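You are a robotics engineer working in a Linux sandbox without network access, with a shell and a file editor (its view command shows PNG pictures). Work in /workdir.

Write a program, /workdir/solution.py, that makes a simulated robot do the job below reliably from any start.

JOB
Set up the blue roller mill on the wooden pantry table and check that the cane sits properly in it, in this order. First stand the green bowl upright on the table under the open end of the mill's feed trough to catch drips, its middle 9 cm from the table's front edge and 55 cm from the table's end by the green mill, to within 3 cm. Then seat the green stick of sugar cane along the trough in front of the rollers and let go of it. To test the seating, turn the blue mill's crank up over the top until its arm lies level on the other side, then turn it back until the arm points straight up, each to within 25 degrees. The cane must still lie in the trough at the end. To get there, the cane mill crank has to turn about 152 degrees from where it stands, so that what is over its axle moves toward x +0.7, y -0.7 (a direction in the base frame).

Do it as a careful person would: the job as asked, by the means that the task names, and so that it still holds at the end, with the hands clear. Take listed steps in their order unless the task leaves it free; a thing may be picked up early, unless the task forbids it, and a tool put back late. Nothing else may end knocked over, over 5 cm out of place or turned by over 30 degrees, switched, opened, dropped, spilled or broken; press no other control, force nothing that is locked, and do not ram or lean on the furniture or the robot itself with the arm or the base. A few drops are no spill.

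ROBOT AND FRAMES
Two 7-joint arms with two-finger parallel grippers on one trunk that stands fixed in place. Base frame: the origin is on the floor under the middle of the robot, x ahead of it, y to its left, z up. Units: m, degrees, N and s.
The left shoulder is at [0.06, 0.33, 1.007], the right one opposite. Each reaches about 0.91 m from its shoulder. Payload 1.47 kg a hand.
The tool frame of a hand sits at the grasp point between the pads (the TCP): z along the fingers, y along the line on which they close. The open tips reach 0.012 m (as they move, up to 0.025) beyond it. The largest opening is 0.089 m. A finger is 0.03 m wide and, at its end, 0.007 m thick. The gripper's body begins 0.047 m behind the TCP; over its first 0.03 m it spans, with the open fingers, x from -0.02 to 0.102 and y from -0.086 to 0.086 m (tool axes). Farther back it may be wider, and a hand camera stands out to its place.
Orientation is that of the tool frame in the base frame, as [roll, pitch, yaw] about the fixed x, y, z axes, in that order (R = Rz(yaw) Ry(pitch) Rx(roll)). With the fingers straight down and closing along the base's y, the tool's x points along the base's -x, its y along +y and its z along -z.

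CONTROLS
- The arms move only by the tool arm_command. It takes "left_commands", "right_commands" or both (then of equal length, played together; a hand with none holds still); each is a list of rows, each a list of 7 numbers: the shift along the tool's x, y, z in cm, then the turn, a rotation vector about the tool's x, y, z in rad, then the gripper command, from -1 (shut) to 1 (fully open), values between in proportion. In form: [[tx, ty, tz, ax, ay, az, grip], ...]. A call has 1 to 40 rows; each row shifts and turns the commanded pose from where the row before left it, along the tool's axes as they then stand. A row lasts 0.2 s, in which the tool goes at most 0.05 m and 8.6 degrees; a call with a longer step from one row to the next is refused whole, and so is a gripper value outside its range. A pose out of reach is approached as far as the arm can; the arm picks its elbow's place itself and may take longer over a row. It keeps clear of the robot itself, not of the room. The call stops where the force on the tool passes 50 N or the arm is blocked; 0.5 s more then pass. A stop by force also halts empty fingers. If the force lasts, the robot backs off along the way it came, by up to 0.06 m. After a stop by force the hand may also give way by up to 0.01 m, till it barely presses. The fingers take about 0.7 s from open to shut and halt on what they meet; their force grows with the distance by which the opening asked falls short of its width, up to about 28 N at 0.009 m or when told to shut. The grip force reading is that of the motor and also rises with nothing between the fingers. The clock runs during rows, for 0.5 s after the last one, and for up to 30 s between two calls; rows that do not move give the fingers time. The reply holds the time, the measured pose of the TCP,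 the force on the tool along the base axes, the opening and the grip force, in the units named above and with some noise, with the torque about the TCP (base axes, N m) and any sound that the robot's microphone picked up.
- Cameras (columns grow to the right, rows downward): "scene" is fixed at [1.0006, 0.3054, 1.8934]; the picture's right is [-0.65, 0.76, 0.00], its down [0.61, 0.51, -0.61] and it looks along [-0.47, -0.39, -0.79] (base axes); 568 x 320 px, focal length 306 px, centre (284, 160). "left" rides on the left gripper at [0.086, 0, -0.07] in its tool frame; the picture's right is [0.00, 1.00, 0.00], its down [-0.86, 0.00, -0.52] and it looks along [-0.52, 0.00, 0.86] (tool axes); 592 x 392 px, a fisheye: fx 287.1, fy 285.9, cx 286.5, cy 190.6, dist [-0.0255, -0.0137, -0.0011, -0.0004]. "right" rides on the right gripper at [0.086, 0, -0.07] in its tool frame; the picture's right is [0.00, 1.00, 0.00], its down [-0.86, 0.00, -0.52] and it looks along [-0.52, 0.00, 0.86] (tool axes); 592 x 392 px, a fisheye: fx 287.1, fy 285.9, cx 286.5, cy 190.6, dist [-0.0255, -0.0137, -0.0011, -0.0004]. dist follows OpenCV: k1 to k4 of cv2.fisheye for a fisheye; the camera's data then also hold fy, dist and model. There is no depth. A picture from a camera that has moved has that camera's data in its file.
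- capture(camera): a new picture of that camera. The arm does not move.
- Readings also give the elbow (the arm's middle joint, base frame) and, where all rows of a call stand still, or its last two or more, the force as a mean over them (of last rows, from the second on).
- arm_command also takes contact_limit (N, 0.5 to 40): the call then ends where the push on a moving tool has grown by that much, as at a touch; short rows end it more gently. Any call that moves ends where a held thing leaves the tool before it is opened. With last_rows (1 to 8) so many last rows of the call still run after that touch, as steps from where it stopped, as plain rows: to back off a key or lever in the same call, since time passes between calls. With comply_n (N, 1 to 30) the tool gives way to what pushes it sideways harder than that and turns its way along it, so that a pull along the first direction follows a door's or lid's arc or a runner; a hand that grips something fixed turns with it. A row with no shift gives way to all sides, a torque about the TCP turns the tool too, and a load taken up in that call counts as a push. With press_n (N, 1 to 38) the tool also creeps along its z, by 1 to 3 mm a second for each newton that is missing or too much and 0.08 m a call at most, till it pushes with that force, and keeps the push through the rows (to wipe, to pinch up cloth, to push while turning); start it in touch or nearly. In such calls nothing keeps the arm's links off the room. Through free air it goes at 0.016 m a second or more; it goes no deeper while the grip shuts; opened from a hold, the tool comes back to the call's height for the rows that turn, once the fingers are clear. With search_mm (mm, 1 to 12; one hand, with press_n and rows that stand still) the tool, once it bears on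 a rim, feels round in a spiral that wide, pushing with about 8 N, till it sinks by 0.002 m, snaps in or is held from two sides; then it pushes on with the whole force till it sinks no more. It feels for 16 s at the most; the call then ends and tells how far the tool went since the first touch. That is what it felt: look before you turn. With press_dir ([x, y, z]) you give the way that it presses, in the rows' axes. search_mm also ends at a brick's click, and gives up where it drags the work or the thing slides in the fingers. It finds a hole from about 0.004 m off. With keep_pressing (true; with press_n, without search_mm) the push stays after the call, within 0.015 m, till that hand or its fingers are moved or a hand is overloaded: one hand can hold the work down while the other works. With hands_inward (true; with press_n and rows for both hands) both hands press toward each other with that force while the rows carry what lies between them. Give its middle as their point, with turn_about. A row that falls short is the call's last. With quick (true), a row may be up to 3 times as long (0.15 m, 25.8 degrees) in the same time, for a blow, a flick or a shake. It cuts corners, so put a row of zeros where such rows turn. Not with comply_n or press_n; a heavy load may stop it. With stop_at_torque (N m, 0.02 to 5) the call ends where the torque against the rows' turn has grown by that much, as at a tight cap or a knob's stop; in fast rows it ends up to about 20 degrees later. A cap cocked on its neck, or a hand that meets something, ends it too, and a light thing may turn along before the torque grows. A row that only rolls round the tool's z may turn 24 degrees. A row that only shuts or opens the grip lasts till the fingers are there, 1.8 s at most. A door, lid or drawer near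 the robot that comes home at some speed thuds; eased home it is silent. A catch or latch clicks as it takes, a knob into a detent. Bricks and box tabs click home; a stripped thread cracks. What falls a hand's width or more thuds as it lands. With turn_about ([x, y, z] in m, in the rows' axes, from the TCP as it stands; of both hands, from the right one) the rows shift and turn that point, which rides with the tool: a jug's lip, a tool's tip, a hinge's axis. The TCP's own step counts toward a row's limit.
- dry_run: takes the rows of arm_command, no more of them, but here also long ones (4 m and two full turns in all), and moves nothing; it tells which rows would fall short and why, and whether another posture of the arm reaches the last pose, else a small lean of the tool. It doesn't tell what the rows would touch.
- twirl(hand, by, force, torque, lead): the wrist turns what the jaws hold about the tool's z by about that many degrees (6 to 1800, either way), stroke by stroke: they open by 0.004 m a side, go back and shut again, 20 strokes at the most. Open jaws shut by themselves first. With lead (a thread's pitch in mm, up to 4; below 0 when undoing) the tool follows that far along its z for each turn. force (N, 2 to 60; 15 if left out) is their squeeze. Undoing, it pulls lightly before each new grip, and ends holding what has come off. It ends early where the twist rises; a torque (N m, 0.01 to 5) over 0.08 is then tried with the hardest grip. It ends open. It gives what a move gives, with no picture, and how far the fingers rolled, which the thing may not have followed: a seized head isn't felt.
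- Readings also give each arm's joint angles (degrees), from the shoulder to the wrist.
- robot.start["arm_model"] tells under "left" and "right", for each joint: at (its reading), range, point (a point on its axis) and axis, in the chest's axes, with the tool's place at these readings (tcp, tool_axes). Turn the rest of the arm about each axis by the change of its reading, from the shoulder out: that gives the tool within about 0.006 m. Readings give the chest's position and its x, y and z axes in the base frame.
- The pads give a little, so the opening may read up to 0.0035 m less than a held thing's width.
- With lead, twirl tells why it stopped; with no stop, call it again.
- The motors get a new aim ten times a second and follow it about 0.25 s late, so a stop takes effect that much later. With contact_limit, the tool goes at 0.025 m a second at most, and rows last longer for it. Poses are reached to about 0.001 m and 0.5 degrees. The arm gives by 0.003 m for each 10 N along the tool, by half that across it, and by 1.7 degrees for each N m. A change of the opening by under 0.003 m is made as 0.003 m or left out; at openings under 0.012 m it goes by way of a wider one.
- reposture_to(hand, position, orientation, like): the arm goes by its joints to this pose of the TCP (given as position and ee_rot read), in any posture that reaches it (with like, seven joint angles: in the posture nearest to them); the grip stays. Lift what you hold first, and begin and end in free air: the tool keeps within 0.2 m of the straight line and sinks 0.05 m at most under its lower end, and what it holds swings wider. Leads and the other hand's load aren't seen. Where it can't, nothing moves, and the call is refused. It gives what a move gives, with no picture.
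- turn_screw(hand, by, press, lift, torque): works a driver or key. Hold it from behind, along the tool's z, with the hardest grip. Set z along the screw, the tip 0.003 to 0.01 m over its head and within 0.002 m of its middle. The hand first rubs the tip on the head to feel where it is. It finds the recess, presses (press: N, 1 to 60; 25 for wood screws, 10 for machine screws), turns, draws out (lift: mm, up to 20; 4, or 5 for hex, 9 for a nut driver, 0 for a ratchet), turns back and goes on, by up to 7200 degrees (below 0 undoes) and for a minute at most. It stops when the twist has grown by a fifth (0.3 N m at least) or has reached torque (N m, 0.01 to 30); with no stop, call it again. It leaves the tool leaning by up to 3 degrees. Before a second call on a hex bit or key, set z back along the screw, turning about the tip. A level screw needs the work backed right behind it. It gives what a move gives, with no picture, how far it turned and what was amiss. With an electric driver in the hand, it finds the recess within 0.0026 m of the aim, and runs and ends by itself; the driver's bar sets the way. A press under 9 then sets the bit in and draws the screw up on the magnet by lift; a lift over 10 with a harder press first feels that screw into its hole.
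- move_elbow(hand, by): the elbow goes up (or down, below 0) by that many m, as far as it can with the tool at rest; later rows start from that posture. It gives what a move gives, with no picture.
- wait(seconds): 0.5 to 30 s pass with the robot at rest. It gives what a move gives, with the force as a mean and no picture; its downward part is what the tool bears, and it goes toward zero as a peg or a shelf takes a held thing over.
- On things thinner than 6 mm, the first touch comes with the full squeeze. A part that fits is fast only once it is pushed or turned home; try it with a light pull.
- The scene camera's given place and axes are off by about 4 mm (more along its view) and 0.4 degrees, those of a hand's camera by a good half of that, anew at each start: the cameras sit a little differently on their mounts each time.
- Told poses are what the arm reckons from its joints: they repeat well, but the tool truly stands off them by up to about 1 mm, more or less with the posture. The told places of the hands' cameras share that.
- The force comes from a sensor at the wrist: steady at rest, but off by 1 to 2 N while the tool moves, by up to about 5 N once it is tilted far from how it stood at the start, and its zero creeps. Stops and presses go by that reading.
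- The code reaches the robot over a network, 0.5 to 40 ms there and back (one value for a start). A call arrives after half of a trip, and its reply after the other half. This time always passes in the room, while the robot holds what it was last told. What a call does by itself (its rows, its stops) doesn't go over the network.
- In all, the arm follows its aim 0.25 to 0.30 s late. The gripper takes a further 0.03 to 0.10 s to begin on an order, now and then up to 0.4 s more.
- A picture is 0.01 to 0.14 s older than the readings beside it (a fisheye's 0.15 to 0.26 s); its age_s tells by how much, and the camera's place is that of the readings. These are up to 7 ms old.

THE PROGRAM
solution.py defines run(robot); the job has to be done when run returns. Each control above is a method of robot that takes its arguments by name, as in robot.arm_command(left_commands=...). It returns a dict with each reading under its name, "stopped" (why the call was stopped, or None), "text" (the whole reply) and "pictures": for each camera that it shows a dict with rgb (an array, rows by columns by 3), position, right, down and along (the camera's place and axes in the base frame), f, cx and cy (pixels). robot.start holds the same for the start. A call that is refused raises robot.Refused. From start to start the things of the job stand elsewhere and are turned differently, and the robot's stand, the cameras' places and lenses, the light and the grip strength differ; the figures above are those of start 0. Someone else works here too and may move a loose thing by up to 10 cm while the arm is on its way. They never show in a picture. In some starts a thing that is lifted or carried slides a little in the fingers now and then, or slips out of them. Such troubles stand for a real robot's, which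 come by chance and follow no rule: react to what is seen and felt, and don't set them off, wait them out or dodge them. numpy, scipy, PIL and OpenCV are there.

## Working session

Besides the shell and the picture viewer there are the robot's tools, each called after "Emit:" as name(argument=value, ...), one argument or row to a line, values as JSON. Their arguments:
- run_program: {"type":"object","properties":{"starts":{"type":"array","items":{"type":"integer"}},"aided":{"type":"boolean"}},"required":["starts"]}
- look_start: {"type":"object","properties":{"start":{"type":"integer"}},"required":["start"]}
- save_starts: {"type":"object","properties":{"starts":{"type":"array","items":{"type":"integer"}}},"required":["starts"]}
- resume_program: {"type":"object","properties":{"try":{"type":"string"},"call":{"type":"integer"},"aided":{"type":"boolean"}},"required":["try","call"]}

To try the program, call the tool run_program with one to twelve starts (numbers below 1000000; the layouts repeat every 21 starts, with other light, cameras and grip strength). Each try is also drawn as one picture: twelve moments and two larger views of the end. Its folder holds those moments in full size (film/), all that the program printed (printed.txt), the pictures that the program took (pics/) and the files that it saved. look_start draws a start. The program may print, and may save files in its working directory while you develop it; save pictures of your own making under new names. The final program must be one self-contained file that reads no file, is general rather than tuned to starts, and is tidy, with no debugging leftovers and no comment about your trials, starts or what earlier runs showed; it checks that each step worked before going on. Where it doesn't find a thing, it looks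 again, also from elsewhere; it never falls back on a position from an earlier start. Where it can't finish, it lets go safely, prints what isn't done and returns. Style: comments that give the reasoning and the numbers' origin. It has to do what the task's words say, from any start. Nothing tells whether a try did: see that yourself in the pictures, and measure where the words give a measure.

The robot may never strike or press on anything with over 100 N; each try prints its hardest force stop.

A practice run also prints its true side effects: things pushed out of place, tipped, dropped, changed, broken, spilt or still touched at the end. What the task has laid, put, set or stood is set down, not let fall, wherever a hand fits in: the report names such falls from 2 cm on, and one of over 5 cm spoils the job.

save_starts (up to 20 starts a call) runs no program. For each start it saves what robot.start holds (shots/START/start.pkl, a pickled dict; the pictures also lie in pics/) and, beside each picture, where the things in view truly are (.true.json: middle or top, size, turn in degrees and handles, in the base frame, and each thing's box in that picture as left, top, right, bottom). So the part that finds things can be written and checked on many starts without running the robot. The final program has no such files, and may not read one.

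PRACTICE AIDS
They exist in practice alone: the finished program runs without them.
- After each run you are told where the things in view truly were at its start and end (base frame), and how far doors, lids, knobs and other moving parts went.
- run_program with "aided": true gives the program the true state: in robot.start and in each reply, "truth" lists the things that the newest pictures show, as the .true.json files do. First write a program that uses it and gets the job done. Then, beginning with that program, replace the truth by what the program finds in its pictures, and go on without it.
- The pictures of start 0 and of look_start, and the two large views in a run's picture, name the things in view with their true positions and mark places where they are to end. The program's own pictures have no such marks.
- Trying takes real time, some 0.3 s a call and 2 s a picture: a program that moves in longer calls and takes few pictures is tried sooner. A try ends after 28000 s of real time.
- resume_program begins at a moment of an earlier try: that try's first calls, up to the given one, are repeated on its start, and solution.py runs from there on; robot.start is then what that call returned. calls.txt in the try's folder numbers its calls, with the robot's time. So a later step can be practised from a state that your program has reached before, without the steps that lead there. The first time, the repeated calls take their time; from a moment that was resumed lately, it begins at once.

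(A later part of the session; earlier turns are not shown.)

```bash
cd /workdir && cat dev/p3_job.py | tail -n +331; cat dev/p4_dev.py; cat dev/sum.sh
```

```text
        axis = self.held.carried(self.held_at, put).axis
        spin = np.cross(axis, goal.axis) * np.sign(axis @ goal.axis)
        sine = np.linalg.norm(spin) + 1e-9
        excess = max(np.arcsin(min(sine, 1)) - np.radians(3), 0)        # one view tells a lean to 3 degrees
        put = put[0], turn(spin / sine * excess) @ put[1]
        return shifted(put, goal.centre - self.held.carried(self.held_at, put).centre)

    def lower(self, put):
        """Go down until the held thing bears on something; returns how far above put that is."""
        for _ in range(2):                      # the sensor's noise may pass for a touch, but hardly twice
            self.hand.move([shifted(put, -0.012 * UP)], step=0.004, contact_limit=3)
            height = self.hand.pose[0][2] - put[0][2]
            if height < 0.009:
                break
        return height

    def release(self, opening, way_out):
        self.hand.grip(opening)
        self.held, self.trail = None, []
        self.hand.move(way_out)

    def let_go(self):
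        """Leave an unfinished step: set a held thing down where it was taken, open and draw back."""
        if self.held is not None:
            self.hand.move(self.trail[:0:-1], step=0.02)
            self.lower(self.trail[0])
        if self.trail:
            squeezing = self.hand.opening == 0 and self.hand.width > 0.002
            self.hand.grip(min(self.hand.width + 0.02, FULL_OPENING) if squeezing else self.hand.opening)
            self.hand.move([backed(self.hand.pose, 0.06)], contact_limit=10)
        self.held, self.trail = None, []

    # ---- the three steps

    def stand_bowl(self):
        if self.bowl is None:
            raise Failed("the bowl isn't to be seen upright on the table")
        goal, lift = Bowl([*(self.place + BOWL_HEIGHT * UP), *UP]), 0.03 * UP       # just clears the lying cane
        # The bowl first comes forward, to 3.5 cm in front of the mill's legs, and only then goes across.
        forward = min(-0.02 - self.mill.local(self.bowl.centre)[0], 0) * self.mill.inward
        options = []
        for first, tilt, side, last in itertools.product(range(-30, 121, 15), (0, 10, 20, 30), (1, -1), (0, 25, 50)):
            # A stronger lean reaches farther, but tips the bowl by as much until it is levelled again.
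            grip = partial(bowl_grip, heading(self.mill.yaw + np.radians(first)), BOWL_TILT + np.radians(tilt), side)
            put = bowl_grip(heading(self.mill.yaw + np.radians(last)), BOWL_TILT, side, goal)
            at = grip(self.bowl)
            clear = shifted(at, lift + forward)
            path = [backed(at, STAND_OFF), backed(at, 0.04), at] + between(shifted(at, 0.4 * lift), clear, 2)
            path += between(clear, shifted(put, lift), 6) + [put, backed(put, STAND_OFF)]
            options.append(Option(0.06 * tilt, path, grip, put))
        option = self.begin(options, 0.04, without=self.bowl)

        self.take(self.bowl, option.grip, find_bowl)
        self.bowl, at = None, self.trail[0]
        self.carry([shifted(at, 0.4 * lift), shifted(at, lift + forward)])
        self.carry([shifted(option.put, lift)])
        if self.lower(option.put) > 0.018:
            raise Failed("the bowl doesn't come down on the table")
        self.release(0.03, [backed(self.hand.pose, STAND_OFF)])
        self.bowl = find_bowl(self.hand.look(), self.mill)
        if not self.bowl_stands(within=0.015):
            raise Failed("the bowl doesn't stand in its place")

    def seat_cane(self):
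        if self.cane is None:
            raise Failed("the cane isn't to be seen on the table or in the trough")

        def goal(mill):
            return Cane([*mill.base([CANE_X, 0, TROUGH_Z + CANE_RADIUS]), *mill.inward])

        # The cane is carried low to the trough's side and turned there, as far as the arm allows, so that it
        # isn't held high near the table's edge. It comes over the trough 18 mm above the walls and 3 cm
        # farther from the rollers.
        over = 0.035 * UP - 0.03 * self.mill.inward
        beside = np.copysign(0.13, self.mill.local(self.cane.centre)[1]) * self.mill.along + over - 0.18 * UP
        options = []
        for sign, tilt, back, share in itertools.product((1, -1), np.radians([22, 30, 38, 46]), (0.03, 0.045), (1, 2, 3, 4)):
            grip = partial(cane_grip, sign * self.cane.axis, tilt, back)
            at, put = grip(self.cane), cane_grip(self.mill.inward, tilt, back, goal(self.mill))
            low = shifted(at, 0.04 * UP)
            turned = between(low, shifted(put, beside), 4)[share - 1]
            high = shifted(turned, 0.18 * UP)
            way = [low] + between(low, turned, 6) + between(turned, high, 4) + between(high, shifted(put, over), 6)
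            if self.has_room(self.cane, at, way):
                # The nearer to the middle and the more upright the grip, the less the cane's weight turns it.
                path = [backed(at, STAND_OFF), backed(at, 0.04), at, *way, put, backed(shifted(put, 0.025 * UP), 0.06)]
                options.append(Option(1.7 * tilt + 10 * back - 0.4 * share, path, grip, put, [turned, high]))
        option = self.begin(options, 0.055, without=self.cane)

        self.take(self.cane, option.grip, find_cane)
        self.cane = None
        self.carry([shifted(self.trail[0], 0.04 * UP), *option.way])
        self.carry([shifted(self.corrected(option.put, goal(self.mill), self.hand.look()), over)])

        # With the cane between them the tips have 4 mm to each wall. Cane and trough are taken from
        # the same picture, so that the camera's own error drops out.
        def aligned():
            view = self.hand.look()
            mill = refit_mill(view, self.mill) or self.mill
            return self.corrected(option.put, goal(Frame(*mill.values[:3])), view)

        for _ in range(3):
            self.carry([shifted(aligned(), 0.018 * UP)], contact_limit=5)
            height = self.lower(aligned())
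            if height < 0.009:                  # on the walls, the tips would stand 13 mm too high
                break
            self.carry([shifted(self.hand.pose, 0.015 * UP)])
        else:
            raise Failed("the cane doesn't go into the trough")
        above = shifted(self.hand.pose, 0.025 * UP)
        self.release(0.031, [above, backed(above, 0.06)])       # wider, the tips would press on the walls
        view = self.hand.look()
        mill = refit_mill(view, self.mill) or self.mill
        self.mill = Frame(*mill.values[:3])     # seen from this near, it is good to 2 mm
        self.cane = find_cane_in_trough(view, mill)
        if not self.cane_seated():
            raise Failed("the cane doesn't lie in its place in the trough")
        self.measure_crank(itertools.chain([view], self.views_from(CRANK_VIEWS)))

    def test_crank(self):
        if self.crank is None:
            self.measure_crank(self.views_from(CRANK_VIEWS))
        # From the trough's side the way to LEVEL leads over the top.
        stops = [self.crank.angle] + ([] if self.been_level else [LEVEL]) + [UPRIGHT]
        options = []
        for *tilts, slant in np.radians(list(itertools.product((-15, 0, 15, 30), (15, 30, 45), (24, 30, 36, 42)))):
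            strokes = crank_strokes(self.mill, stops, tilts, slant)
            path = strokes[0][1][:1]
            for _, poses in strokes:
                path += between(path[-1], poses[0], 3) + poses[1:]
            options.append(Option(slant, [backed(path[0], 0.08), *path, backed(path[-1], 0.07)], strokes))
        strokes = self.begin(options, 0.055, without=self.crank).grip

        hand, slack = self.hand, np.zeros(3)
        for angles, poses in strokes:
            unloaded = self.close_on(Crank, shifted(poses[0], slack))
            for angle, pose in zip(angles[1:], poses[1:]):
                # The axle's place is known to a few mm only. So the hand gives way to any pull along
                # the crank's arm, by about the robot arm's own 0.2 mm for each N.
                slack += 0.0002 * ((hand.force - unloaded) @ self.crank.axis) * self.crank.axis
                slack /= max(1, np.linalg.norm(slack) / 0.01)
                stopped = hand.move([shifted(pose, slack)], contact_limit=25)
                self.crank = None               # unknown, unless the handle has come along
                self.check_hold(Crank)
                if stopped:
                    raise Failed("the crank doesn't turn freely")
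                self.crank = Crank([*self.mill.values, angle])
            self.been_level |= angles[-1] == LEVEL      # the pads on the handle place it to within 10 degrees
            hand.grip(0.038)                    # 8 mm to each side; the crank stays by its own friction
        self.release(0.05, [backed(hand.pose, 0.07)])
        self.measure_crank(self.views_from(CRANK_VIEWS))
        self.tested = abs(self.crank.angle - UPRIGHT) < np.radians(15)      # the task allows 25

    def advance(self):
        """Look everything over and do, in their order, the steps that are open. True if none was."""
        self.survey()
        if not self.undone():
            return True
        if not self.bowl_stands():
            self.stand_bowl()
        if not self.cane_seated():
            self.been_level = self.tested = False       # a test only counts for the cane as it lies
            self.seat_cane()
        if not self.tested:
            self.test_crank()
        return False


def run(robot):
    job, trouble = Job(robot), None
    for _ in range(ATTEMPTS):
        try:
            if job.advance():
                print("Done: the bowl stands in its place, the cane lies in the trough, the crank went over and back.")
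                return
        except Failed as failure:
            trouble = failure
        finally:
            job.let_go()
    print(f"Not done: {', '.join(job.undone()) or 'the last look over the work'}. Last trouble: {trouble}.")


# ======== dev wrapper (never in the final file)
import pickle, time, traceback
np.set_printoptions(precision=1, suppress=True, linewidth=200)
LOG, PICS, TH, CUR = [], [], {}, {}
def say(*a): LOG.append(' '.join(str(x) for x in a))
def _truthline():
    if 'cane mill trough' not in TH: return ''
    if 'm' not in CUR:
        t = TH['cane mill trough']; CUR['m'] = Frame(*t['top'][:2], np.radians(t['yaw']))
    m = CUR['m']; b, c, k = TH.get('bowl'), TH.get('piece of sugar cane'), TH.get('cane mill crank')
    return ' '.join([f"B{(1000*m.local(b['centre'])).round().astype(int)}t{b['tilt']}" if b else '',
        f"C{(1000*m.local(c['centre'])).round().astype(int)}y{(c['yaw']-np.degrees(m.yaw)+90)%180-90:.0f}h{1000*(c['foot_top_z'][1]-c['foot_top_z'][0]):.0f}" if c else '', f"K{k['now']-180:.1f}" if k else ''])
class Spy:
    def __init__(s, robot): s.r = robot; s.start = robot.start; s.Refused = robot.Refused; s.note(robot.start); s.last = robot.start; s.n = 0
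    def note(s, r):
        for t in r.get('truth') or []:
            if t['name'] == 'bowl' and t['size'][0] < .12: continue
            TH[t['name']] = t
    def __getattr__(s, name):
        def call(**kw):
            s.n += 1
            try: r = getattr(s.r, name)(**kw)
            except s.r.Refused as e:
                say('  REFUSED', name, e); raise
            s.note(r)
            if name == 'capture':
                c = kw['camera']; PICS.append(dict(tag=CUR.get('tag', ''), cam=c, pic=r['pictures'][c], truth=r.get('truth', []), last={k: v for k, v in s.last.items() if k not in ('pictures', 'arm_model', 'truth')}))
                say(f'  #{s.n} pic{len(PICS)-1} {c} t={s.last["clock"]}', _truthline())
            else:
                s.last = r; j = CUR['job']; h = j.hand.name
                extra = [l for l in r['text'].split('\n') if l and not l.startswith(('left', 'right', 'chest', 'clock', 'truth'))]
                if name != 'wait' or extra:
                    m = CUR.get('m') or j.mill or Frame(0, 0, 0)
                    say(f'  #{s.n} {name[:3]} {h[0]} t={r["clock"]} p', (1000*m.local(r[h+'_position'])).round().astype(int), 'F', np.array(r[h+'_wrist_force'])@m.axes, 'w', r[h+'_gripper_width'], r['stopped'] or '', str(extra)[:200] if extra else '')
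            return r
        return call
def _wrap(cls, name, show=None):
    f = getattr(cls, name)
    def g(self, *a, **k):
        t = time.process_time()
        if name in ('survey', 'stand_bowl', 'seat_cane', 'test_crank', 'measure_crank'): CUR['tag'] = name; say(name)
        try: r = f(self, *a, **k)
        except Failed as e:
            if name == 'advance': say('FAILED', e); CUR.setdefault('fails', []).append(str(e))
            raise
        if show: say(f' {name}', show(self, r, *a), f'({time.process_time()-t:.1f}s)')
        return r
    setattr(cls, name, g)
def _loc(t):
    m = CUR.get('m') or CUR['job'].mill
    return t and f'{(1000*m.local(t.centre)).round().astype(int)}ax{(100*t.axis@m.axes).round().astype(int)}'
def _mill(j):
    m = CUR.get('m') or j.mill
    return f'mill{1000*m.local(j.mill.origin)[:2]} {np.degrees(j.mill.yaw-m.yaw):.1f} place{1000*m.local(j.place)[:2]}'
_wrap(Job, 'advance'); _wrap(Job, 'stand_bowl', lambda j, r: _loc(j.bowl)); _wrap(Job, 'seat_cane', lambda j, r: _loc(j.cane)); _wrap(Job, 'test_crank')
_wrap(Job, 'survey', lambda j, r: f'{_mill(j)} bowl {_loc(j.bowl)} cane {_loc(j.cane)}')
_wrap(Job, 'measure_crank', lambda j, r, *a: f'{np.degrees(j.crank.angle):.1f}')
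_wrap(Job, 'corrected', lambda j, r, put, goal, v: f'seen={j.held_at is j.hand.pose} {_loc(j.held)} shift{1000*(r[0]-put[0])@j.mill.axes} turn {np.degrees(Rotation.from_matrix(r[1]@put[1].T).magnitude()):.1f}')
_wrap(Job, 'lower', lambda j, r, *a: f'{1000*r:.1f}')
_wrap(Job, 'take', lambda j, r, *a: _loc(j.held))
_wrap(Job, 'begin', lambda j, r, *a: f'{j.hand.name} pen {r.penalty:.2f} z{(100*r.path[0][1][:,2]@j.mill.axes).round()} q{np.degrees(j.hand.joints).round()}')
_wrap(Space, 'choose', lambda s, r, *a: r and f'{r[0]:.2f}')
_wrap(Space, 'route', lambda s, r, *a: r and len(r))
_init = Job.__init__
def _init2(self, robot): CUR['job'] = self; _init(self, robot)
Job.__init__ = _init2
_run = run
def run(robot):
    spy = Spy(robot); _truthline()
    try: _run(spy)
    except Exception:
        say(traceback.format_exc()); print(traceback.format_exc()[-600:])
    finally:
        print('t', spy.last['clock'], CUR.get('fails', ''))
        open('log.txt', 'w').write('\n'.join(LOG) + '\n'); pickle.dump(PICS, open('log.pkl', 'wb'))
#!/bin/bash
# sum.sh RUNPREFIX : compact per-start summary
for d in $(ls -d runs/$1_start* | sort -V); do echo "== $d"; grep -E "FAILED|REFUSED|Traceback|Error|^ survey|^ stand_bowl|^ seat_cane|^ lower|^ measure_crank|leant|thud|sound|left the|slid|slip" $d/log.txt | cut -c1-${2:-170}; grep " pic" $d/log.txt | tail -1; done
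```

Emit:
run_program(
  starts=[41,27,43,42,45,46],
  aided=true,
)

```text
start 41: the program ran to its end; ended at 229 s after 135 calls; force stops 0; side effects: none; picture: runs/011_start41/film.png
truly, at the start (base frame, m): bowl middle [0.903, -0.05, 0.868], turned 156.0 degrees; pantry table top [0.556, -0.457, 0.84], turned -45.0 degrees; piece of sugar cane middle [0.752, 0.054, 0.853], turned -135.0 degrees; cane mill trough top [0.694, -0.198, 1.027], turned -45.0 degrees; cane mill crank middle [0.627, -0.299, 1.128], turned to 118.0 degrees (shut 0.0, open 360.0)
truly, at the end (base frame, m): bowl middle [0.612, -0.128, 0.868], turned 141.0 degrees; pantry table top [0.556, -0.457, 0.84], turned -45.0 degrees; piece of sugar cane middle [0.698, -0.205, 1.04], turned 135.0 degrees; cane mill trough top [0.694, -0.198, 1.027], turned -45.0 degrees; cane mill crank middle [0.698, -0.37, 1.188], turned to 179.7 degrees (shut 0.0, open 360.0); upper cane roller middle [0.782, -0.287, 1.074], turned to -179.7 degrees (shut 0.0, open 360.0); lower cane roller middle [0.782, -0.287, 1.006], turned to 179.7 degrees (shut 0.0, open 360.0); walnut middle [0.461, -0.28, 0.856], turned -48.0 degrees; bar glass middle [0.782, -0.287, 0.887], turned -45.0 degrees; wooden nut dish middle [0.45, -0.308, 0.856], turned -45.0 degrees; walnut middle [0.457, -0.325, 0.857], turned -56.0 degrees
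truly, parts that move: cane mill crank turns from 0 (shut) to 360 (open) degrees: 118 at the start, 117.4 to 269.8 on the way, 179.7 at the end; upper cane roller turns from 0 (shut) to 360 (open) degrees: -118 at the start, -269.8 to -117.4 on the way, -179.7 at the end; lower cane roller turns from 0 (shut) to 360 (open) degrees: 118 at the start, 117.4 to 269.8 on the way, 179.7 at the end; corn mill crank turns from 0 (shut) to 360 (open) degrees: 0 at the start, 0 to 0 on the way, 0 at the end; nut cracker lever turns from -100 (shut) to 0 (open) degrees: -100 at the start, -100 to -100 on the way, -100 at the end
Done: the bowl stands in its place, the cane lies in the trough, the crank went over and back.
t 228.8 ["the bowl isn't where it was"]

start 27: the program ran to its end; ended at 171 s after 113 calls; force stops 0; side effects: none; picture: runs/011_start27/film.png
truly, at the start (base frame, m): bowl middle [0.81, -0.089, 0.868], turned -118.0 degrees; pantry table top [0.556, -0.457, 0.84], turned -45.0 degrees; piece of sugar cane middle [0.752, 0.054, 0.853], turned -135.0 degrees; cane mill trough top [0.694, -0.198, 1.027], turned -45.0 degrees; cane mill crank middle [0.627, -0.299, 1.128], turned to 118.0 degrees (shut 0.0, open 360.0)
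truly, at the end (base frame, m): bowl middle [0.613, -0.127, 0.868], turned -135.0 degrees; pantry table top [0.556, -0.457, 0.84], turned -45.0 degrees; piece of sugar cane middle [0.7, -0.206, 1.04], turned 135.0 degrees; cane mill trough top [0.694, -0.198, 1.027], turned -45.0 degrees; cane mill crank middle [0.698, -0.37, 1.188], turned to 179.7 degrees (shut 0.0, open 360.0); upper cane roller middle [0.782, -0.287, 1.074], turned to -179.7 degrees (shut 0.0, open 360.0); lower cane roller middle [0.782, -0.287, 1.006], turned to 179.7 degrees (shut 0.0, open 360.0); walnut middle [0.461, -0.28, 0.856], turned -48.0 degrees; bar glass middle [0.782, -0.287, 0.887], turned -45.0 degrees; wooden nut dish middle [0.45, -0.308, 0.856], turned -45.0 degrees; walnut middle [0.457, -0.325, 0.857], turned -56.0 degrees
truly, parts that move: cane mill crank turns from 0 (shut) to 360 (open) degrees: 118 at the start, 118 to 269.3 on the way, 179.7 at the end; upper cane roller turns from 0 (shut) to 360 (open) degrees: -118 at the start, -269.3 to -118 on the way, -179.7 at the end; lower cane roller turns from 0 (shut) to 360 (open) degrees: 118 at the start, 118 to 269.3 on the way, 179.7 at the end; corn mill crank turns from 0 (shut) to 360 (open) degrees: 0 at the start, 0 to 0 on the way, 0 at the end; nut cracker lever turns from -100 (shut) to 0 (open) degrees: -100 at the start, -100 to -100 on the way, -100 at the end
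Done: the bowl stands in its place, the cane lies in the trough, the crank went over and back.
t 171.4

start 43: the program ran to its end; ended at 196 s after 114 calls; force stops 0; side effects: none; picture: runs/011_start43/film.png
truly, at the start (base frame, m): bowl middle [0.858, -0.062, 0.868], turned 125.0 degrees; pantry table top [0.556, -0.457, 0.84], turned -45.0 degrees; piece of sugar cane middle [0.752, 0.054, 0.853], turned -135.0 degrees; cane mill trough top [0.694, -0.198, 1.027], turned -45.0 degrees; cane mill crank middle [0.627, -0.299, 1.128], turned to 118.0 degrees (shut 0.0, open 360.0)
truly, at the end (base frame, m): bowl middle [0.615, -0.127, 0.868], turned 114.0 degrees; pantry table top [0.556, -0.457, 0.84], turned -45.0 degrees; piece of sugar cane middle [0.699, -0.206, 1.04], turned 135.0 degrees; cane mill trough top [0.694, -0.198, 1.027], turned -45.0 degrees; cane mill crank middle [0.699, -0.37, 1.188], turned to 179.9 degrees (shut 0.0, open 360.0); upper cane roller middle [0.782, -0.287, 1.074], turned to -179.9 degrees (shut 0.0, open 360.0); lower cane roller middle [0.782, -0.287, 1.006], turned to 179.9 degrees (shut 0.0, open 360.0); walnut middle [0.461, -0.28, 0.856], turned -48.0 degrees; bar glass middle [0.782, -0.287, 0.887], turned -45.0 degrees; wooden nut dish middle [0.45, -0.308, 0.856], turned -45.0 degrees; walnut middle [0.457, -0.325, 0.857], turned -56.0 degrees
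truly, parts that move: cane mill crank turns from 0 (shut) to 360 (open) degrees: 118 at the start, 118 to 269.8 on the way, 179.9 at the end; upper cane roller turns from 0 (shut) to 360 (open) degrees: -118 at the start, -269.8 to -118 on the way, -179.9 at the end; lower cane roller turns from 0 (shut) to 360 (open) degrees: 118 at the start, 118 to 269.8 on the way, 179.9 at the end; corn mill crank turns from 0 (shut) to 360 (open) degrees: 0 at the start, 0 to 0 on the way, 0 at the end; nut cracker lever turns from -100 (shut) to 0 (open) degrees: -100 at the start, -100 to -100 on the way, -100 at the end
Done: the bowl stands in its place, the cane lies in the trough, the crank went over and back.
t 195.6

start 42: the program ran to its end; ended at 180 s after 114 calls; force stops 0; side effects: none; picture: runs/011_start42/film.png
truly, at the start (base frame, m): bowl middle [0.78, -0.084, 0.868], turned 138.0 degrees; pantry table top [0.556, -0.457, 0.84], turned -45.0 degrees; piece of sugar cane middle [0.752, 0.054, 0.853], turned -135.0 degrees; cane mill trough top [0.694, -0.199, 1.027], turned -45.0 degrees; cane mill crank middle [0.627, -0.299, 1.128], turned to 118.0 degrees (shut 0.0, open 360.0)
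truly, at the end (base frame, m): bowl middle [0.608, -0.127, 0.868], turned 122.0 degrees; pantry table top [0.556, -0.457, 0.84], turned -45.0 degrees; piece of sugar cane middle [0.699, -0.204, 1.04], turned 135.0 degrees; cane mill trough top [0.694, -0.199, 1.027], turned -45.0 degrees; cane mill crank middle [0.7, -0.372, 1.188], turned to 180.9 degrees (shut 0.0, open 360.0); upper cane roller middle [0.782, -0.287, 1.074], turned to -180.9 degrees (shut 0.0, open 360.0); lower cane roller middle [0.782, -0.287, 1.006], turned to 180.9 degrees (shut 0.0, open 360.0); walnut middle [0.461, -0.28, 0.856], turned -48.0 degrees; bar glass middle [0.782, -0.287, 0.887], turned -45.0 degrees; wooden nut dish middle [0.45, -0.308, 0.856], turned -45.0 degrees; walnut middle [0.457, -0.325, 0.857], turned -56.0 degrees
truly, parts that move: cane mill crank turns from 0 (shut) to 360 (open) degrees: 118 at the start, 118 to 270.4 on the way, 180.9 at the end; upper cane roller turns from 0 (shut) to 360 (open) degrees: -118 at the start, -270.4 to -118 on the way, -180.9 at the end; lower cane roller turns from 0 (shut) to 360 (open) degrees: 118 at the start, 118 to 270.4 on the way, 180.9 at the end; corn mill crank turns from 0 (shut) to 360 (open) degrees: 0 at the start, 0 to 0 on the way, 0 at the end; nut cracker lever turns from -100 (shut) to 0 (open) degrees: -100 at the start, -100 to -100 on the way, -100 at the end
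Done: the bowl stands in its place, the cane lies in the trough, the crank went over and back.
t 179.5

start 45: the program ran to its end; ended at 182 s after 114 calls; force stops 0; side effects: none; picture: runs/011_start45/film.png
truly, at the start (base frame, m): bowl middle [0.799, -0.12, 0.868], turned -146.0 degrees; pantry table top [0.52, -0.492, 0.84], turned -45.0 degrees; piece of sugar cane middle [0.717, 0.019, 0.853], turned -135.0 degrees; cane mill trough top [0.658, -0.234, 1.027], turned -45.0 degrees; cane mill crank middle [0.592, -0.334, 1.128], turned to 118.0 degrees (shut 0.0, open 360.0)
truly, at the end (base frame, m): bowl middle [0.572, -0.159, 0.868], turned -160.0 degrees; pantry table top [0.52, -0.492, 0.84], turned -45.0 degrees; piece of sugar cane middle [0.665, -0.241, 1.04], turned 135.0 degrees; cane mill trough top [0.658, -0.234, 1.027], turned -45.0 degrees; cane mill crank middle [0.663, -0.405, 1.188], turned to 179.6 degrees (shut 0.0, open 360.0); upper cane roller middle [0.747, -0.322, 1.074], turned to -179.6 degrees (shut 0.0, open 360.0); lower cane roller middle [0.747, -0.322, 1.006], turned to 179.6 degrees (shut 0.0, open 360.0); walnut middle [0.426, -0.315, 0.856], turned -48.0 degrees; bar glass middle [0.747, -0.322, 0.887], turned -45.0 degrees; wooden nut dish middle [0.414, -0.344, 0.856], turned -45.0 degrees; walnut middle [0.422, -0.361, 0.857], turned -56.0 degrees
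truly, parts that move: cane mill crank turns from 0 (shut) to 360 (open) degrees: 118 at the start, 118 to 269.6 on the way, 179.6 at the end; upper cane roller turns from 0 (shut) to 360 (open) degrees: -118 at the start, -269.6 to -118 on the way, -179.6 at the end; lower cane roller turns from 0 (shut) to 360 (open) degrees: 118 at the start, 118 to 269.6 on the way, 179.6 at the end; corn mill crank turns from 0 (shut) to 360 (open) degrees: 0 at the start, 0 to 0 on the way, 0 at the end; nut cracker lever turns from -100 (shut) to 0 (open) degrees: -100 at the start, -100 to -100 on the way, -100 at the end
Done: the bowl stands in its place, the cane lies in the trough, the crank went over and back.
t 181.7

start 46: the program ran to its end; ended at 178 s after 113 calls; force stops 0; side effects: none; picture: runs/011_start46/film.png
truly, at the start (base frame, m): bowl middle [0.808, -0.099, 0.868], turned 55.0 degrees; pantry table top [0.521, -0.492, 0.84], turned -45.0 degrees; piece of sugar cane middle [0.717, 0.019, 0.853], turned -135.0 degrees; cane mill trough top [0.658, -0.234, 1.027], turned -45.0 degrees; cane mill crank middle [0.592, -0.334, 1.128], turned to 118.0 degrees (shut 0.0, open 360.0)
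truly, at the end (base frame, m): bowl middle [0.574, -0.159, 0.868], turned 43.0 degrees; pantry table top [0.521, -0.492, 0.84], turned -45.0 degrees; piece of sugar cane middle [0.665, -0.241, 1.04], turned 135.0 degrees; cane mill trough top [0.658, -0.234, 1.027], turned -45.0 degrees; cane mill crank middle [0.662, -0.405, 1.188], turned to 179.3 degrees (shut 0.0, open 360.0); upper cane roller middle [0.747, -0.322, 1.074], turned to -179.3 degrees (shut 0.0, open 360.0); lower cane roller middle [0.747, -0.322, 1.006], turned to 179.3 degrees (shut 0.0, open 360.0); walnut middle [0.426, -0.315, 0.856], turned -48.0 degrees; bar glass middle [0.747, -0.322, 0.887], turned -45.0 degrees; wooden nut dish middle [0.415, -0.343, 0.856], turned -45.0 degrees; walnut middle [0.422, -0.361, 0.857], turned -56.0 degrees
truly, parts that move: cane mill crank turns from 0 (shut) to 360 (open) degrees: 118 at the start, 118 to 269.3 on the way, 179.3 at the end; upper cane roller turns from 0 (shut) to 360 (open) degrees: -118 at the start, -269.3 to -118 on the way, -179.3 at the end; lower cane roller turns from 0 (shut) to 360 (open) degrees: 118 at the start, 118 to 269.3 on the way, 179.3 at the end; corn mill crank turns from 0 (shut) to 360 (open) degrees: 0 at the start, 0 to 0 on the way, 0 at the end; nut cracker lever turns from -100 (shut) to 0 (open) degrees: -100 at the start, -100 to -100 on the way, -100 at the end
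Done: the bowl stands in its place, the cane lies in the trough, the crank went over and back.
t 177.5
```

```bash
cd /workdir && dev/sum.sh 011 150; cat runs/011_start41/log.txt | cut -c1-170 | head -120
```

```text
== runs/011_start27
 survey mill[ 2.4 -1.3] -0.1 place[-107.3   -5.1] bowl [  2 158 896]ax[  0   0 100] cane [-139  220  853]ax[  0 100   0] (2.0s)
 lower -0.0 (0.0s)
 stand_bowl [-108   -6  896]ax[  0   0 100] (3.5s)
 lower 0.9 (0.0s)
 measure_crank -61.1 (0.4s)
 seat_cane [  11   -3 1041]ax[100   0   0] (4.4s)
 measure_crank -1.8 (1.5s)
 survey mill[ 0.5 -1.9] -0.1 place[-107.3   -5.1] bowl [-110   -7  896]ax[  0   0 100] cane [  13   -2 1042]ax[100   0   0] (1.0s)
  #113 pic14 right t=171.4 B[-107   -7  868]t0 C[  10   -1 1040]y0h31 K-0.3
== runs/011_start41
 survey mill[-4.2 -2.5] 0.1 place[-108.3  -10.9] bowl [ 38 246 896]ax[  0   0 100] cane [-138  215  853]ax[ -1 100   0] (5.4s)
FAILED the bowl isn't where it was
 survey mill[-4.2 -2.5] 0.1 place[-108.3  -10.9] bowl [-11 256 896]ax[  0   0 100] cane [-138  216  853]ax[  0 100   0] (1.3s)
 lower 1.8 (0.0s)
 stand_bowl [-109  -11  896]ax[  0   0 100] (3.7s)
 lower -3.3 (0.0s)
 measure_crank -62.7 (0.4s)
 seat_cane [   9    0 1041]ax[100   1   0] (4.3s)
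 measure_crank 1.5 (1.1s)
 survey mill[-0.3  1.2] 0.3 place[-108.3  -10.9] bowl [-108  -11  896]ax[  0   0 100] cane [  18   -3 1041]ax[100   0   0] (1.2s)
  #135 pic17 right t=228.8 B[-107   -8  868]t0 C[   8   -2 1040]y0h31 K-0.3
== runs/011_start42
 survey mill[-5.5 -0.7] -0.1 place[-111.7   -6.6] bowl [-27 140 896]ax[  0   0 100] cane [-143  219  853]ax[  0 100   0] (3.0s)
 lower -0.6 (0.0s)
 stand_bowl [-112   -5  896]ax[  0   0 100] (4.2s)
 lower 2.8 (0.0s)
 measure_crank -61.0 (0.5s)
 seat_cane [  12    0 1043]ax[100   1   0] (4.3s)
 measure_crank 1.6 (1.4s)
 survey mill[ 2.6 -0.4] 0.1 place[-111.7   -6.6] bowl [-118  -11  896]ax[  0   0 100] cane [   5   -1 1042]ax[100   1   0] (1.0s)
  #114 pic14 right t=179.5 B[-112  -10  868]t0 C[   7    0 1040]y0h31 K0.9
== runs/011_start43
 survey mill[-2.6 -0.6] -0.1 place[-108.1   -4.7] bowl [ 15 210 896]ax[  0   0 100] cane [-139  219  853]ax[  0 100   0] (2.8s)
 lower 0.4 (0.0s)
 stand_bowl [-108   -4  896]ax[  0   0 100] (3.0s)
 lower -2.2 (0.0s)
 measure_crank -62.1 (0.4s)
 seat_cane [  13   -3 1040]ax[100   0   0] (4.1s)
 measure_crank -0.0 (1.3s)
 survey mill[ 2.3 -1.7] 0.0 place[-108.1   -4.7] bowl [-109   -6  896]ax[  0   0 100] cane [  15   -2 1040]ax[100   0   0] (1.0s)
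  #114 pic14 right t=195.6 B[-106   -6  868]t0 C[   9   -2 1040]y0h31 K-0.1
== runs/011_start45
 survey mill[-8.7 -3.4] -0.2 place[-113.6   -5.9] bowl [ 10 175 896]ax[  0   0 100] cane [-144  217  853]ax[  0 100   0] (2.3s)
 lower 1.2 (0.0s)
 stand_bowl [-119   -4  896]ax[  0   0 100] (4.2s)
 lower 0.5 (0.0s)
 measure_crank -60.9 (0.4s)
 seat_cane [  12    2 1042]ax[100  -1   0] (4.5s)
 measure_crank -1.1 (1.3s)
 survey mill[1.7 1.6] -0.1 place[-113.6   -5.9] bowl [-121  -11  896]ax[  0   0 100] cane [  13   -4 1042]ax[100  -2   0] (1.0s)
  #114 pic14 right t=181.7 B[-114   -8  868]t0 C[  10    0 1040]y0h31 K-0.4
== runs/011_start46
 survey mill[-7.7 -0.6] 0.2 place[-113.2   -4.9] bowl [  1 199 896]ax[  0   0 100] cane [-144  221  853]ax[  0 100   0] (4.4s)
 lower 1.5 (0.0s)
 stand_bowl [-118   -2  896]ax[  0   0 100] (3.7s)
 lower -2.2 (0.0s)
 measure_crank -61.5 (0.4s)
 seat_cane [  11    3 1041]ax[100  -1   0] (4.6s)
 measure_crank -0.8 (1.7s)
 survey mill[-0.6  3.2] 0.1 place[-113.2   -4.9] bowl [-120   -6  896]ax[  0   0 100] cane [  14   -1 1041]ax[100  -1   0] (1.0s)
  #113 pic14 right t=177.5 B[-112   -6  868]t0 C[  10    0 1040]y0h31 K-0.7
survey
  #1 pic0 scene t=0.0 B[ 43 252 868]t0 C[-137  219  853]y-90h31 K-62.0
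 choose 0.61 (0.1s)
 choose 1.94 (0.0s)
 route 2 (0.4s)
  #2 rep r t=5.9 p [-146 -174 1254] F [-0.1  0.4 -0.2] w 0.0888  
  #3 rep r t=7.9 p [-149   10 1201] F [0. 0. 0.] w 0.0888  
 begin right pen 0.00 z[ 11.  16. -98.] q[  22.   23.    6.   51.   -6.   96. -108.] (0.5s)
  #5 pic1 right t=8.9 B[ 43 252 868]t0 C[-137  219  853]y-90h31 K-62.0
 survey mill[-4.2 -2.5] 0.1 place[-108.3  -10.9] bowl [ 38 246 896]ax[  0   0 100] cane [-138  215  853]ax[ -1 100   0] (5.4s)
stand_bowl
 choose 6.35 (0.5s)
 choose 2.36 (0.6s)
 route 2 (0.4s)
  #6 rep r t=12.5 p [-163 -176 1274] F [-0.8  0.4 -0.7] w 0.0888  
  #7 rep r t=14.7 p [-312 -365 1333] F [-0.1 -0.2 -0.1] w 0.0888  
 route 2 (0.5s)
  #8 rep l t=17.4 p [-111  123 1160] F [-1.8  0.3  0.5] w 0.0888  
  #9 rep l t=18.9 p [-84 213 966] F [-2.3 -0.6  0.1] w 0.0888  
  #10 arm l t=20.6 p [-84 213 966] F [-2.5 -0.5 -0.1] w 0.0395  
 begin left pen 1.20 z[ 65.  17. -74.] q[  22.   41.    2.   77.   10.   20. -105.] (2.0s)
  #12 pic2 left t=21.6 B[ 43 252 868]t0 C[-137  219  853]y-90h31 K-62.0
  #13 arm l t=23.7 p [-61 222 945] F [-2.4 -0.6  0.1] w 0.0395  
  #15 pic3 left t=24.7 B[ -7 263 868]t0 C[-137  219  853]y-90h31 K-62.0
FAILED the bowl isn't where it was
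  #16 arm l t=28.0 p [-100  212  990] F [-2.3 -0.5 -0.2] w 0.0395  
survey
 choose 0.41 (0.1s)
 choose 2.06 (0.1s)
 route 1 (0.0s)
  #17 rep l t=31.3 p [-441  -94 1333] F [-0.3 -0.1  0.1] w 0.0395  
 route 2 (0.5s)
  #18 rep r t=33.0 p [-188 -245 1320] F [-0.1  0.1  0.1] w 0.0888  
  #19 rep r t=34.4 p [-151    7 1200] F [0.1 0.  0.2] w 0.0888  
 begin right pen 0.00 z[ 11.  16. -98.] q[  29.   22.   -5.   52.   -1.   96. -110.] (0.6s)
  #21 pic4 right t=35.4 B[ -7 263 868]t0 C[-137  219  853]y-90h31 K-62.0
 survey mill[-4.2 -2.5] 0.1 place[-108.3  -10.9] bowl [-11 256 896]ax[  0   0 100] cane [-138  216  853]ax[  0 100   0] (1.3s)
stand_bowl
 choose 3.12 (0.6s)
 choose 1.21 (1.3s)
 route 2 (0.6s)
  #22 rep r t=40.1 p [-181 -198 1336] F [-0.2 -0.4  0. ] w 0.0888  
  #23 rep r t=42.1 p [-310 -364 1334] F [0.2 0.1 0.1] w 0.0888  
 route 1 (0.0s)
  #24 rep l t=44.8 p [-121  227  976] F [-1.8 -0.5 -0.2] w 0.0395  
 begin left pen 0.60 z[ 51.  14. -85.] q[  24.   38.   -5.   74.   14.   37. -107.] (2.5s)
  #26 pic5 left t=45.8 B[ -7 263 868]t0 C[-137  219  853]y-90h31 K-62.0
  #27 arm l t=47.9 p [-102  234  951] F [-1.8 -0.3  0.1] w 0.0395  
  #29 pic6 left t=48.9 B[ -7 263 868]t0 C[-137  219  853]y-90h31 K-62.0
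  #30 arm l t=50.5 p [-91 238 934] F [-1.9 -0.4 -0.1] w 0.0395  
  #32 pic7 left t=51.5 B[ -7 263 868]t0 C[-137  219  853]y-90h31 K-62.0
  #33 arm l t=54.0 p [-70 243 902] F [-1.8 -0.3  0.2] w 0.0395  
  #34 arm l t=56.5 p [-70 244 900] F [-2.1 -0.4 -2. ] w 0.0073  
 take [ -8 261 896]ax[  0   0 100] (0.8s)
  #35 arm l t=57.6 p [-84 244 930] F [-2.  -0.6 -2.3] w 0.0073  
  #36 arm l t=61.8 p [-173  -11  929] F [-1.5 -0.1 -1.7] w 0.0073  
  #37 arm l t=64.2 p [-173  -11  902] F [-1.7 -0.1 -1.3] w 0.0073 stopped in row 10 (left hand): the force on the tool changed by as much as was asked; the commanded pose
 lower 1.8 (0.0s)
  #38 arm l t=65.7 p [-172  -11  902] F [-1.3 -0.1  0.1] w 0.0297  
  #39 arm l t=67.1 p [-206  -12  986] F [-1.1 -0.1 -0.4] w 0.0297  
  #41 pic8 left t=68.1 B[-107   -8  868]t0 C[-137  219  853]y-90h31 K-62.0
 stand_bowl [-109  -11  896]ax[  0   0 100] (3.7s)
seat_cane
 choose 5.62 (0.3s)
 choose 6.60 (0.3s)
 route 1 (0.0s)
  #42 rep l t=71.8 p [-441  -94 1333] F [-0.5  0.1  0.1] w 0.0297  
 route 2 (0.5s)
  #43 rep r t=73.8 p [-214 -162 1190] F [ 0.5  0.1 -0.1] w 0.0888  
  #44 rep r t=76.5 p [-137  129  950] F [ 0.6 -0.1  0.2] w 0.0888  
  #45 arm r t=78.2 p [-137  129  950] F [ 0.6 -0.1  0.1] w 0.0549  
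 begin right pen 0.79 z[ -0.  50. -87.] q[ 48.  32. -29.  89.  40.  38. -46.] (1.2s)
  #47 pic9 right t=79.2 B[-107   -8  868]t0 C[-137  219  853]y-90h31 K-62.0
  #48 arm r t=81.3 p [-138  148  924] F [ 0.5 -0.4  0.3] w 0.0549  
  #50 pic10 right t=82.3 B[-107   -8  868]t0 C[-137  219  853]y-90h31 K-62.0
  #51 arm r t=83.9 p [-138  159  907] F [ 0.4 -0.1  0.5] w 0.0549  
  #53 pic11 right t=84.9 B[-107   -8  868]t0 C[-137  219  853]y-90h31 K-62.0
  #54 arm r t=87.5 p [-138  178  872] F [ 0.6 -0.4  0.5] w 0.0549  
  #55 arm r t=89.2 p [-138  178  872] F [ 0.8 -0.4  0.4] w 0.0255  
 take [-138  220  853]ax[   0 -100    0] (0.8s)
  #56 arm r t=92.9 p [-120  161 1092] F [ 0.4 -0.3 -0.9] w 0.0255  
  #58 pic12 right t=93.9 B[-107   -8  868]t0 C[-104  199 1073]y67h31 K-62.0
 corrected seen=True [-105  199 1069]ax[-39 -92  -4] shift[ 1.6 -0.3  4. ] turn 0.0 (0.1s)
  #59 arm r t=97.2 p [ -65   -4 1097] F [ 0.5  0.5 -1.5] w 0.0255  
  #61 pic13 right t=98.2 B[-107   -8  868]t0 C[ -23   -4 1077]y0h32 K-62.0
 corrected seen=True [ -23   -2 1075]ax[-100   -1   -2] shift[2.3 2.3 3.5] turn 0.0 (0.1s)
  #62 arm r t=100.7 p [ -34   -2 1080] F [ 0.4  0.4 -1.2] w 0.0255  
  #64 pic14 right t=101.7 B[-107   -8  868]t0 C[   7   -1 1060]y0h31 K-62.0
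 corrected seen=True [   8    0 1056]ax[-100    0   -1] shift[2.7 1.8 4.1] turn 0.0 (0.1s)
  #65 arm r t=104.3 p [ -34   -2 1060] F [ 0.1  0.2 -0.3] w 0.0255 stopped in row 8 (right hand): the force on the tool changed by as much as was asked; the commanded pos
 lower -3.3 (0.0s)
  #66 arm r t=105.8 p [ -34   -2 1060] F [ 0.1  0.1 -0.4] w 0.0308  
  #67 arm r t=107.2 p [ -64   -1 1136] F [ 0.2  0.1 -0.8] w 0.0308  
  #69 pic15 right t=108.2 B[-107   -8  868]t0 C[   8   -2 1040]y0h31 K-62.0
measure_crank
 measure_crank -62.7 (0.4s)
 seat_cane [   9    0 1041]ax[100   1   0] (4.3s)
test_crank
 choose 3.84 (1.2s)
 route 2 (0.8s)
  #70 rep r t=112.6 p [ -70   11 1230] F [ 0.7 -0.6  0.5] w 0.0308  
  #71 rep r t=115.1 p [ -48 -191 1194] F [ 0.4  0.  -0.1] w 0.0308  
  #72 arm r t=116.6 p [ -48 -191 1194] F [ 0.4 -0.1  0. ] w 0.0549  
 begin right pen 0.63 z[ 50.  59. -64.] q[-27. -38.  24. 134.  35.  35. 100.] (2.1s)
  #73 arm r t=120.4 p [  -8 -144 1143] F [ 0.5 -0.2 -0.1] w 0.0549  
  #74 arm r t=122.1 p [  -8 -144 1143] F [ 0.5 -0.5  0. ] w 0.0216  
  #75 arm r t=123.7 p [   5 -144 1164] F [-1.1 -0.5 -1. ] w 0.0216  
  #76 arm r t=125.2 p [  21 -144 1182] F [-1.1 -1.3 -0.4] w 0.0216  
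  #77 arm r t=126.7 p [  41 -144 1198] F [ 0.8 -2.1 -1.4] w 0.0216  
  #78 arm r t=128.3 p [  63 -144 1210] F [-1.  -3.1 -0.9] w 0.0216  
  #79 arm r t=129.8 p [  63 -143 1210] F [ 0.8 -0.3  0.7] w 0.0375  
  #80 arm r t=132.3 p [  63 -144 1210] F [ 0.5  0.2 -0.2] w 0.0375  
  #81 arm r t=134.1 p [  63 -143 1210] F [ 0.7  0.1 -0.4] w 0.0216  
  #82 arm r t=135.7 p [  86 -144 1219] F [-0.9 -0.9  0.7] w 0.0216  
  #83 arm r t=137.2 p [ 110 -144 1223] F [-0.1 -0.2  0.3] w 0.0216  
  #84 arm r t=138.8 p [ 135 -144 1223] F [-0.6 -2.9 -0.8] w 0.0216  
  #85 arm r t=140.3 p [ 160 -144 1220] F [-0.8 -1.1  0.3] w 0.0216  
  #86 arm r t=141.9 p [ 160 -143 1220] F [ 0.6 -0.2  0.1] w 0.0375  
  #87 arm r t=144.4 p [ 160 -143 1220] F [ 0.8 -0.2 -0.2] w 0.0375  
  #88 arm r t=146.2 p [ 160 -144 1219] F [ 0.6 -0.8 -0.1] w 0.0216  
```

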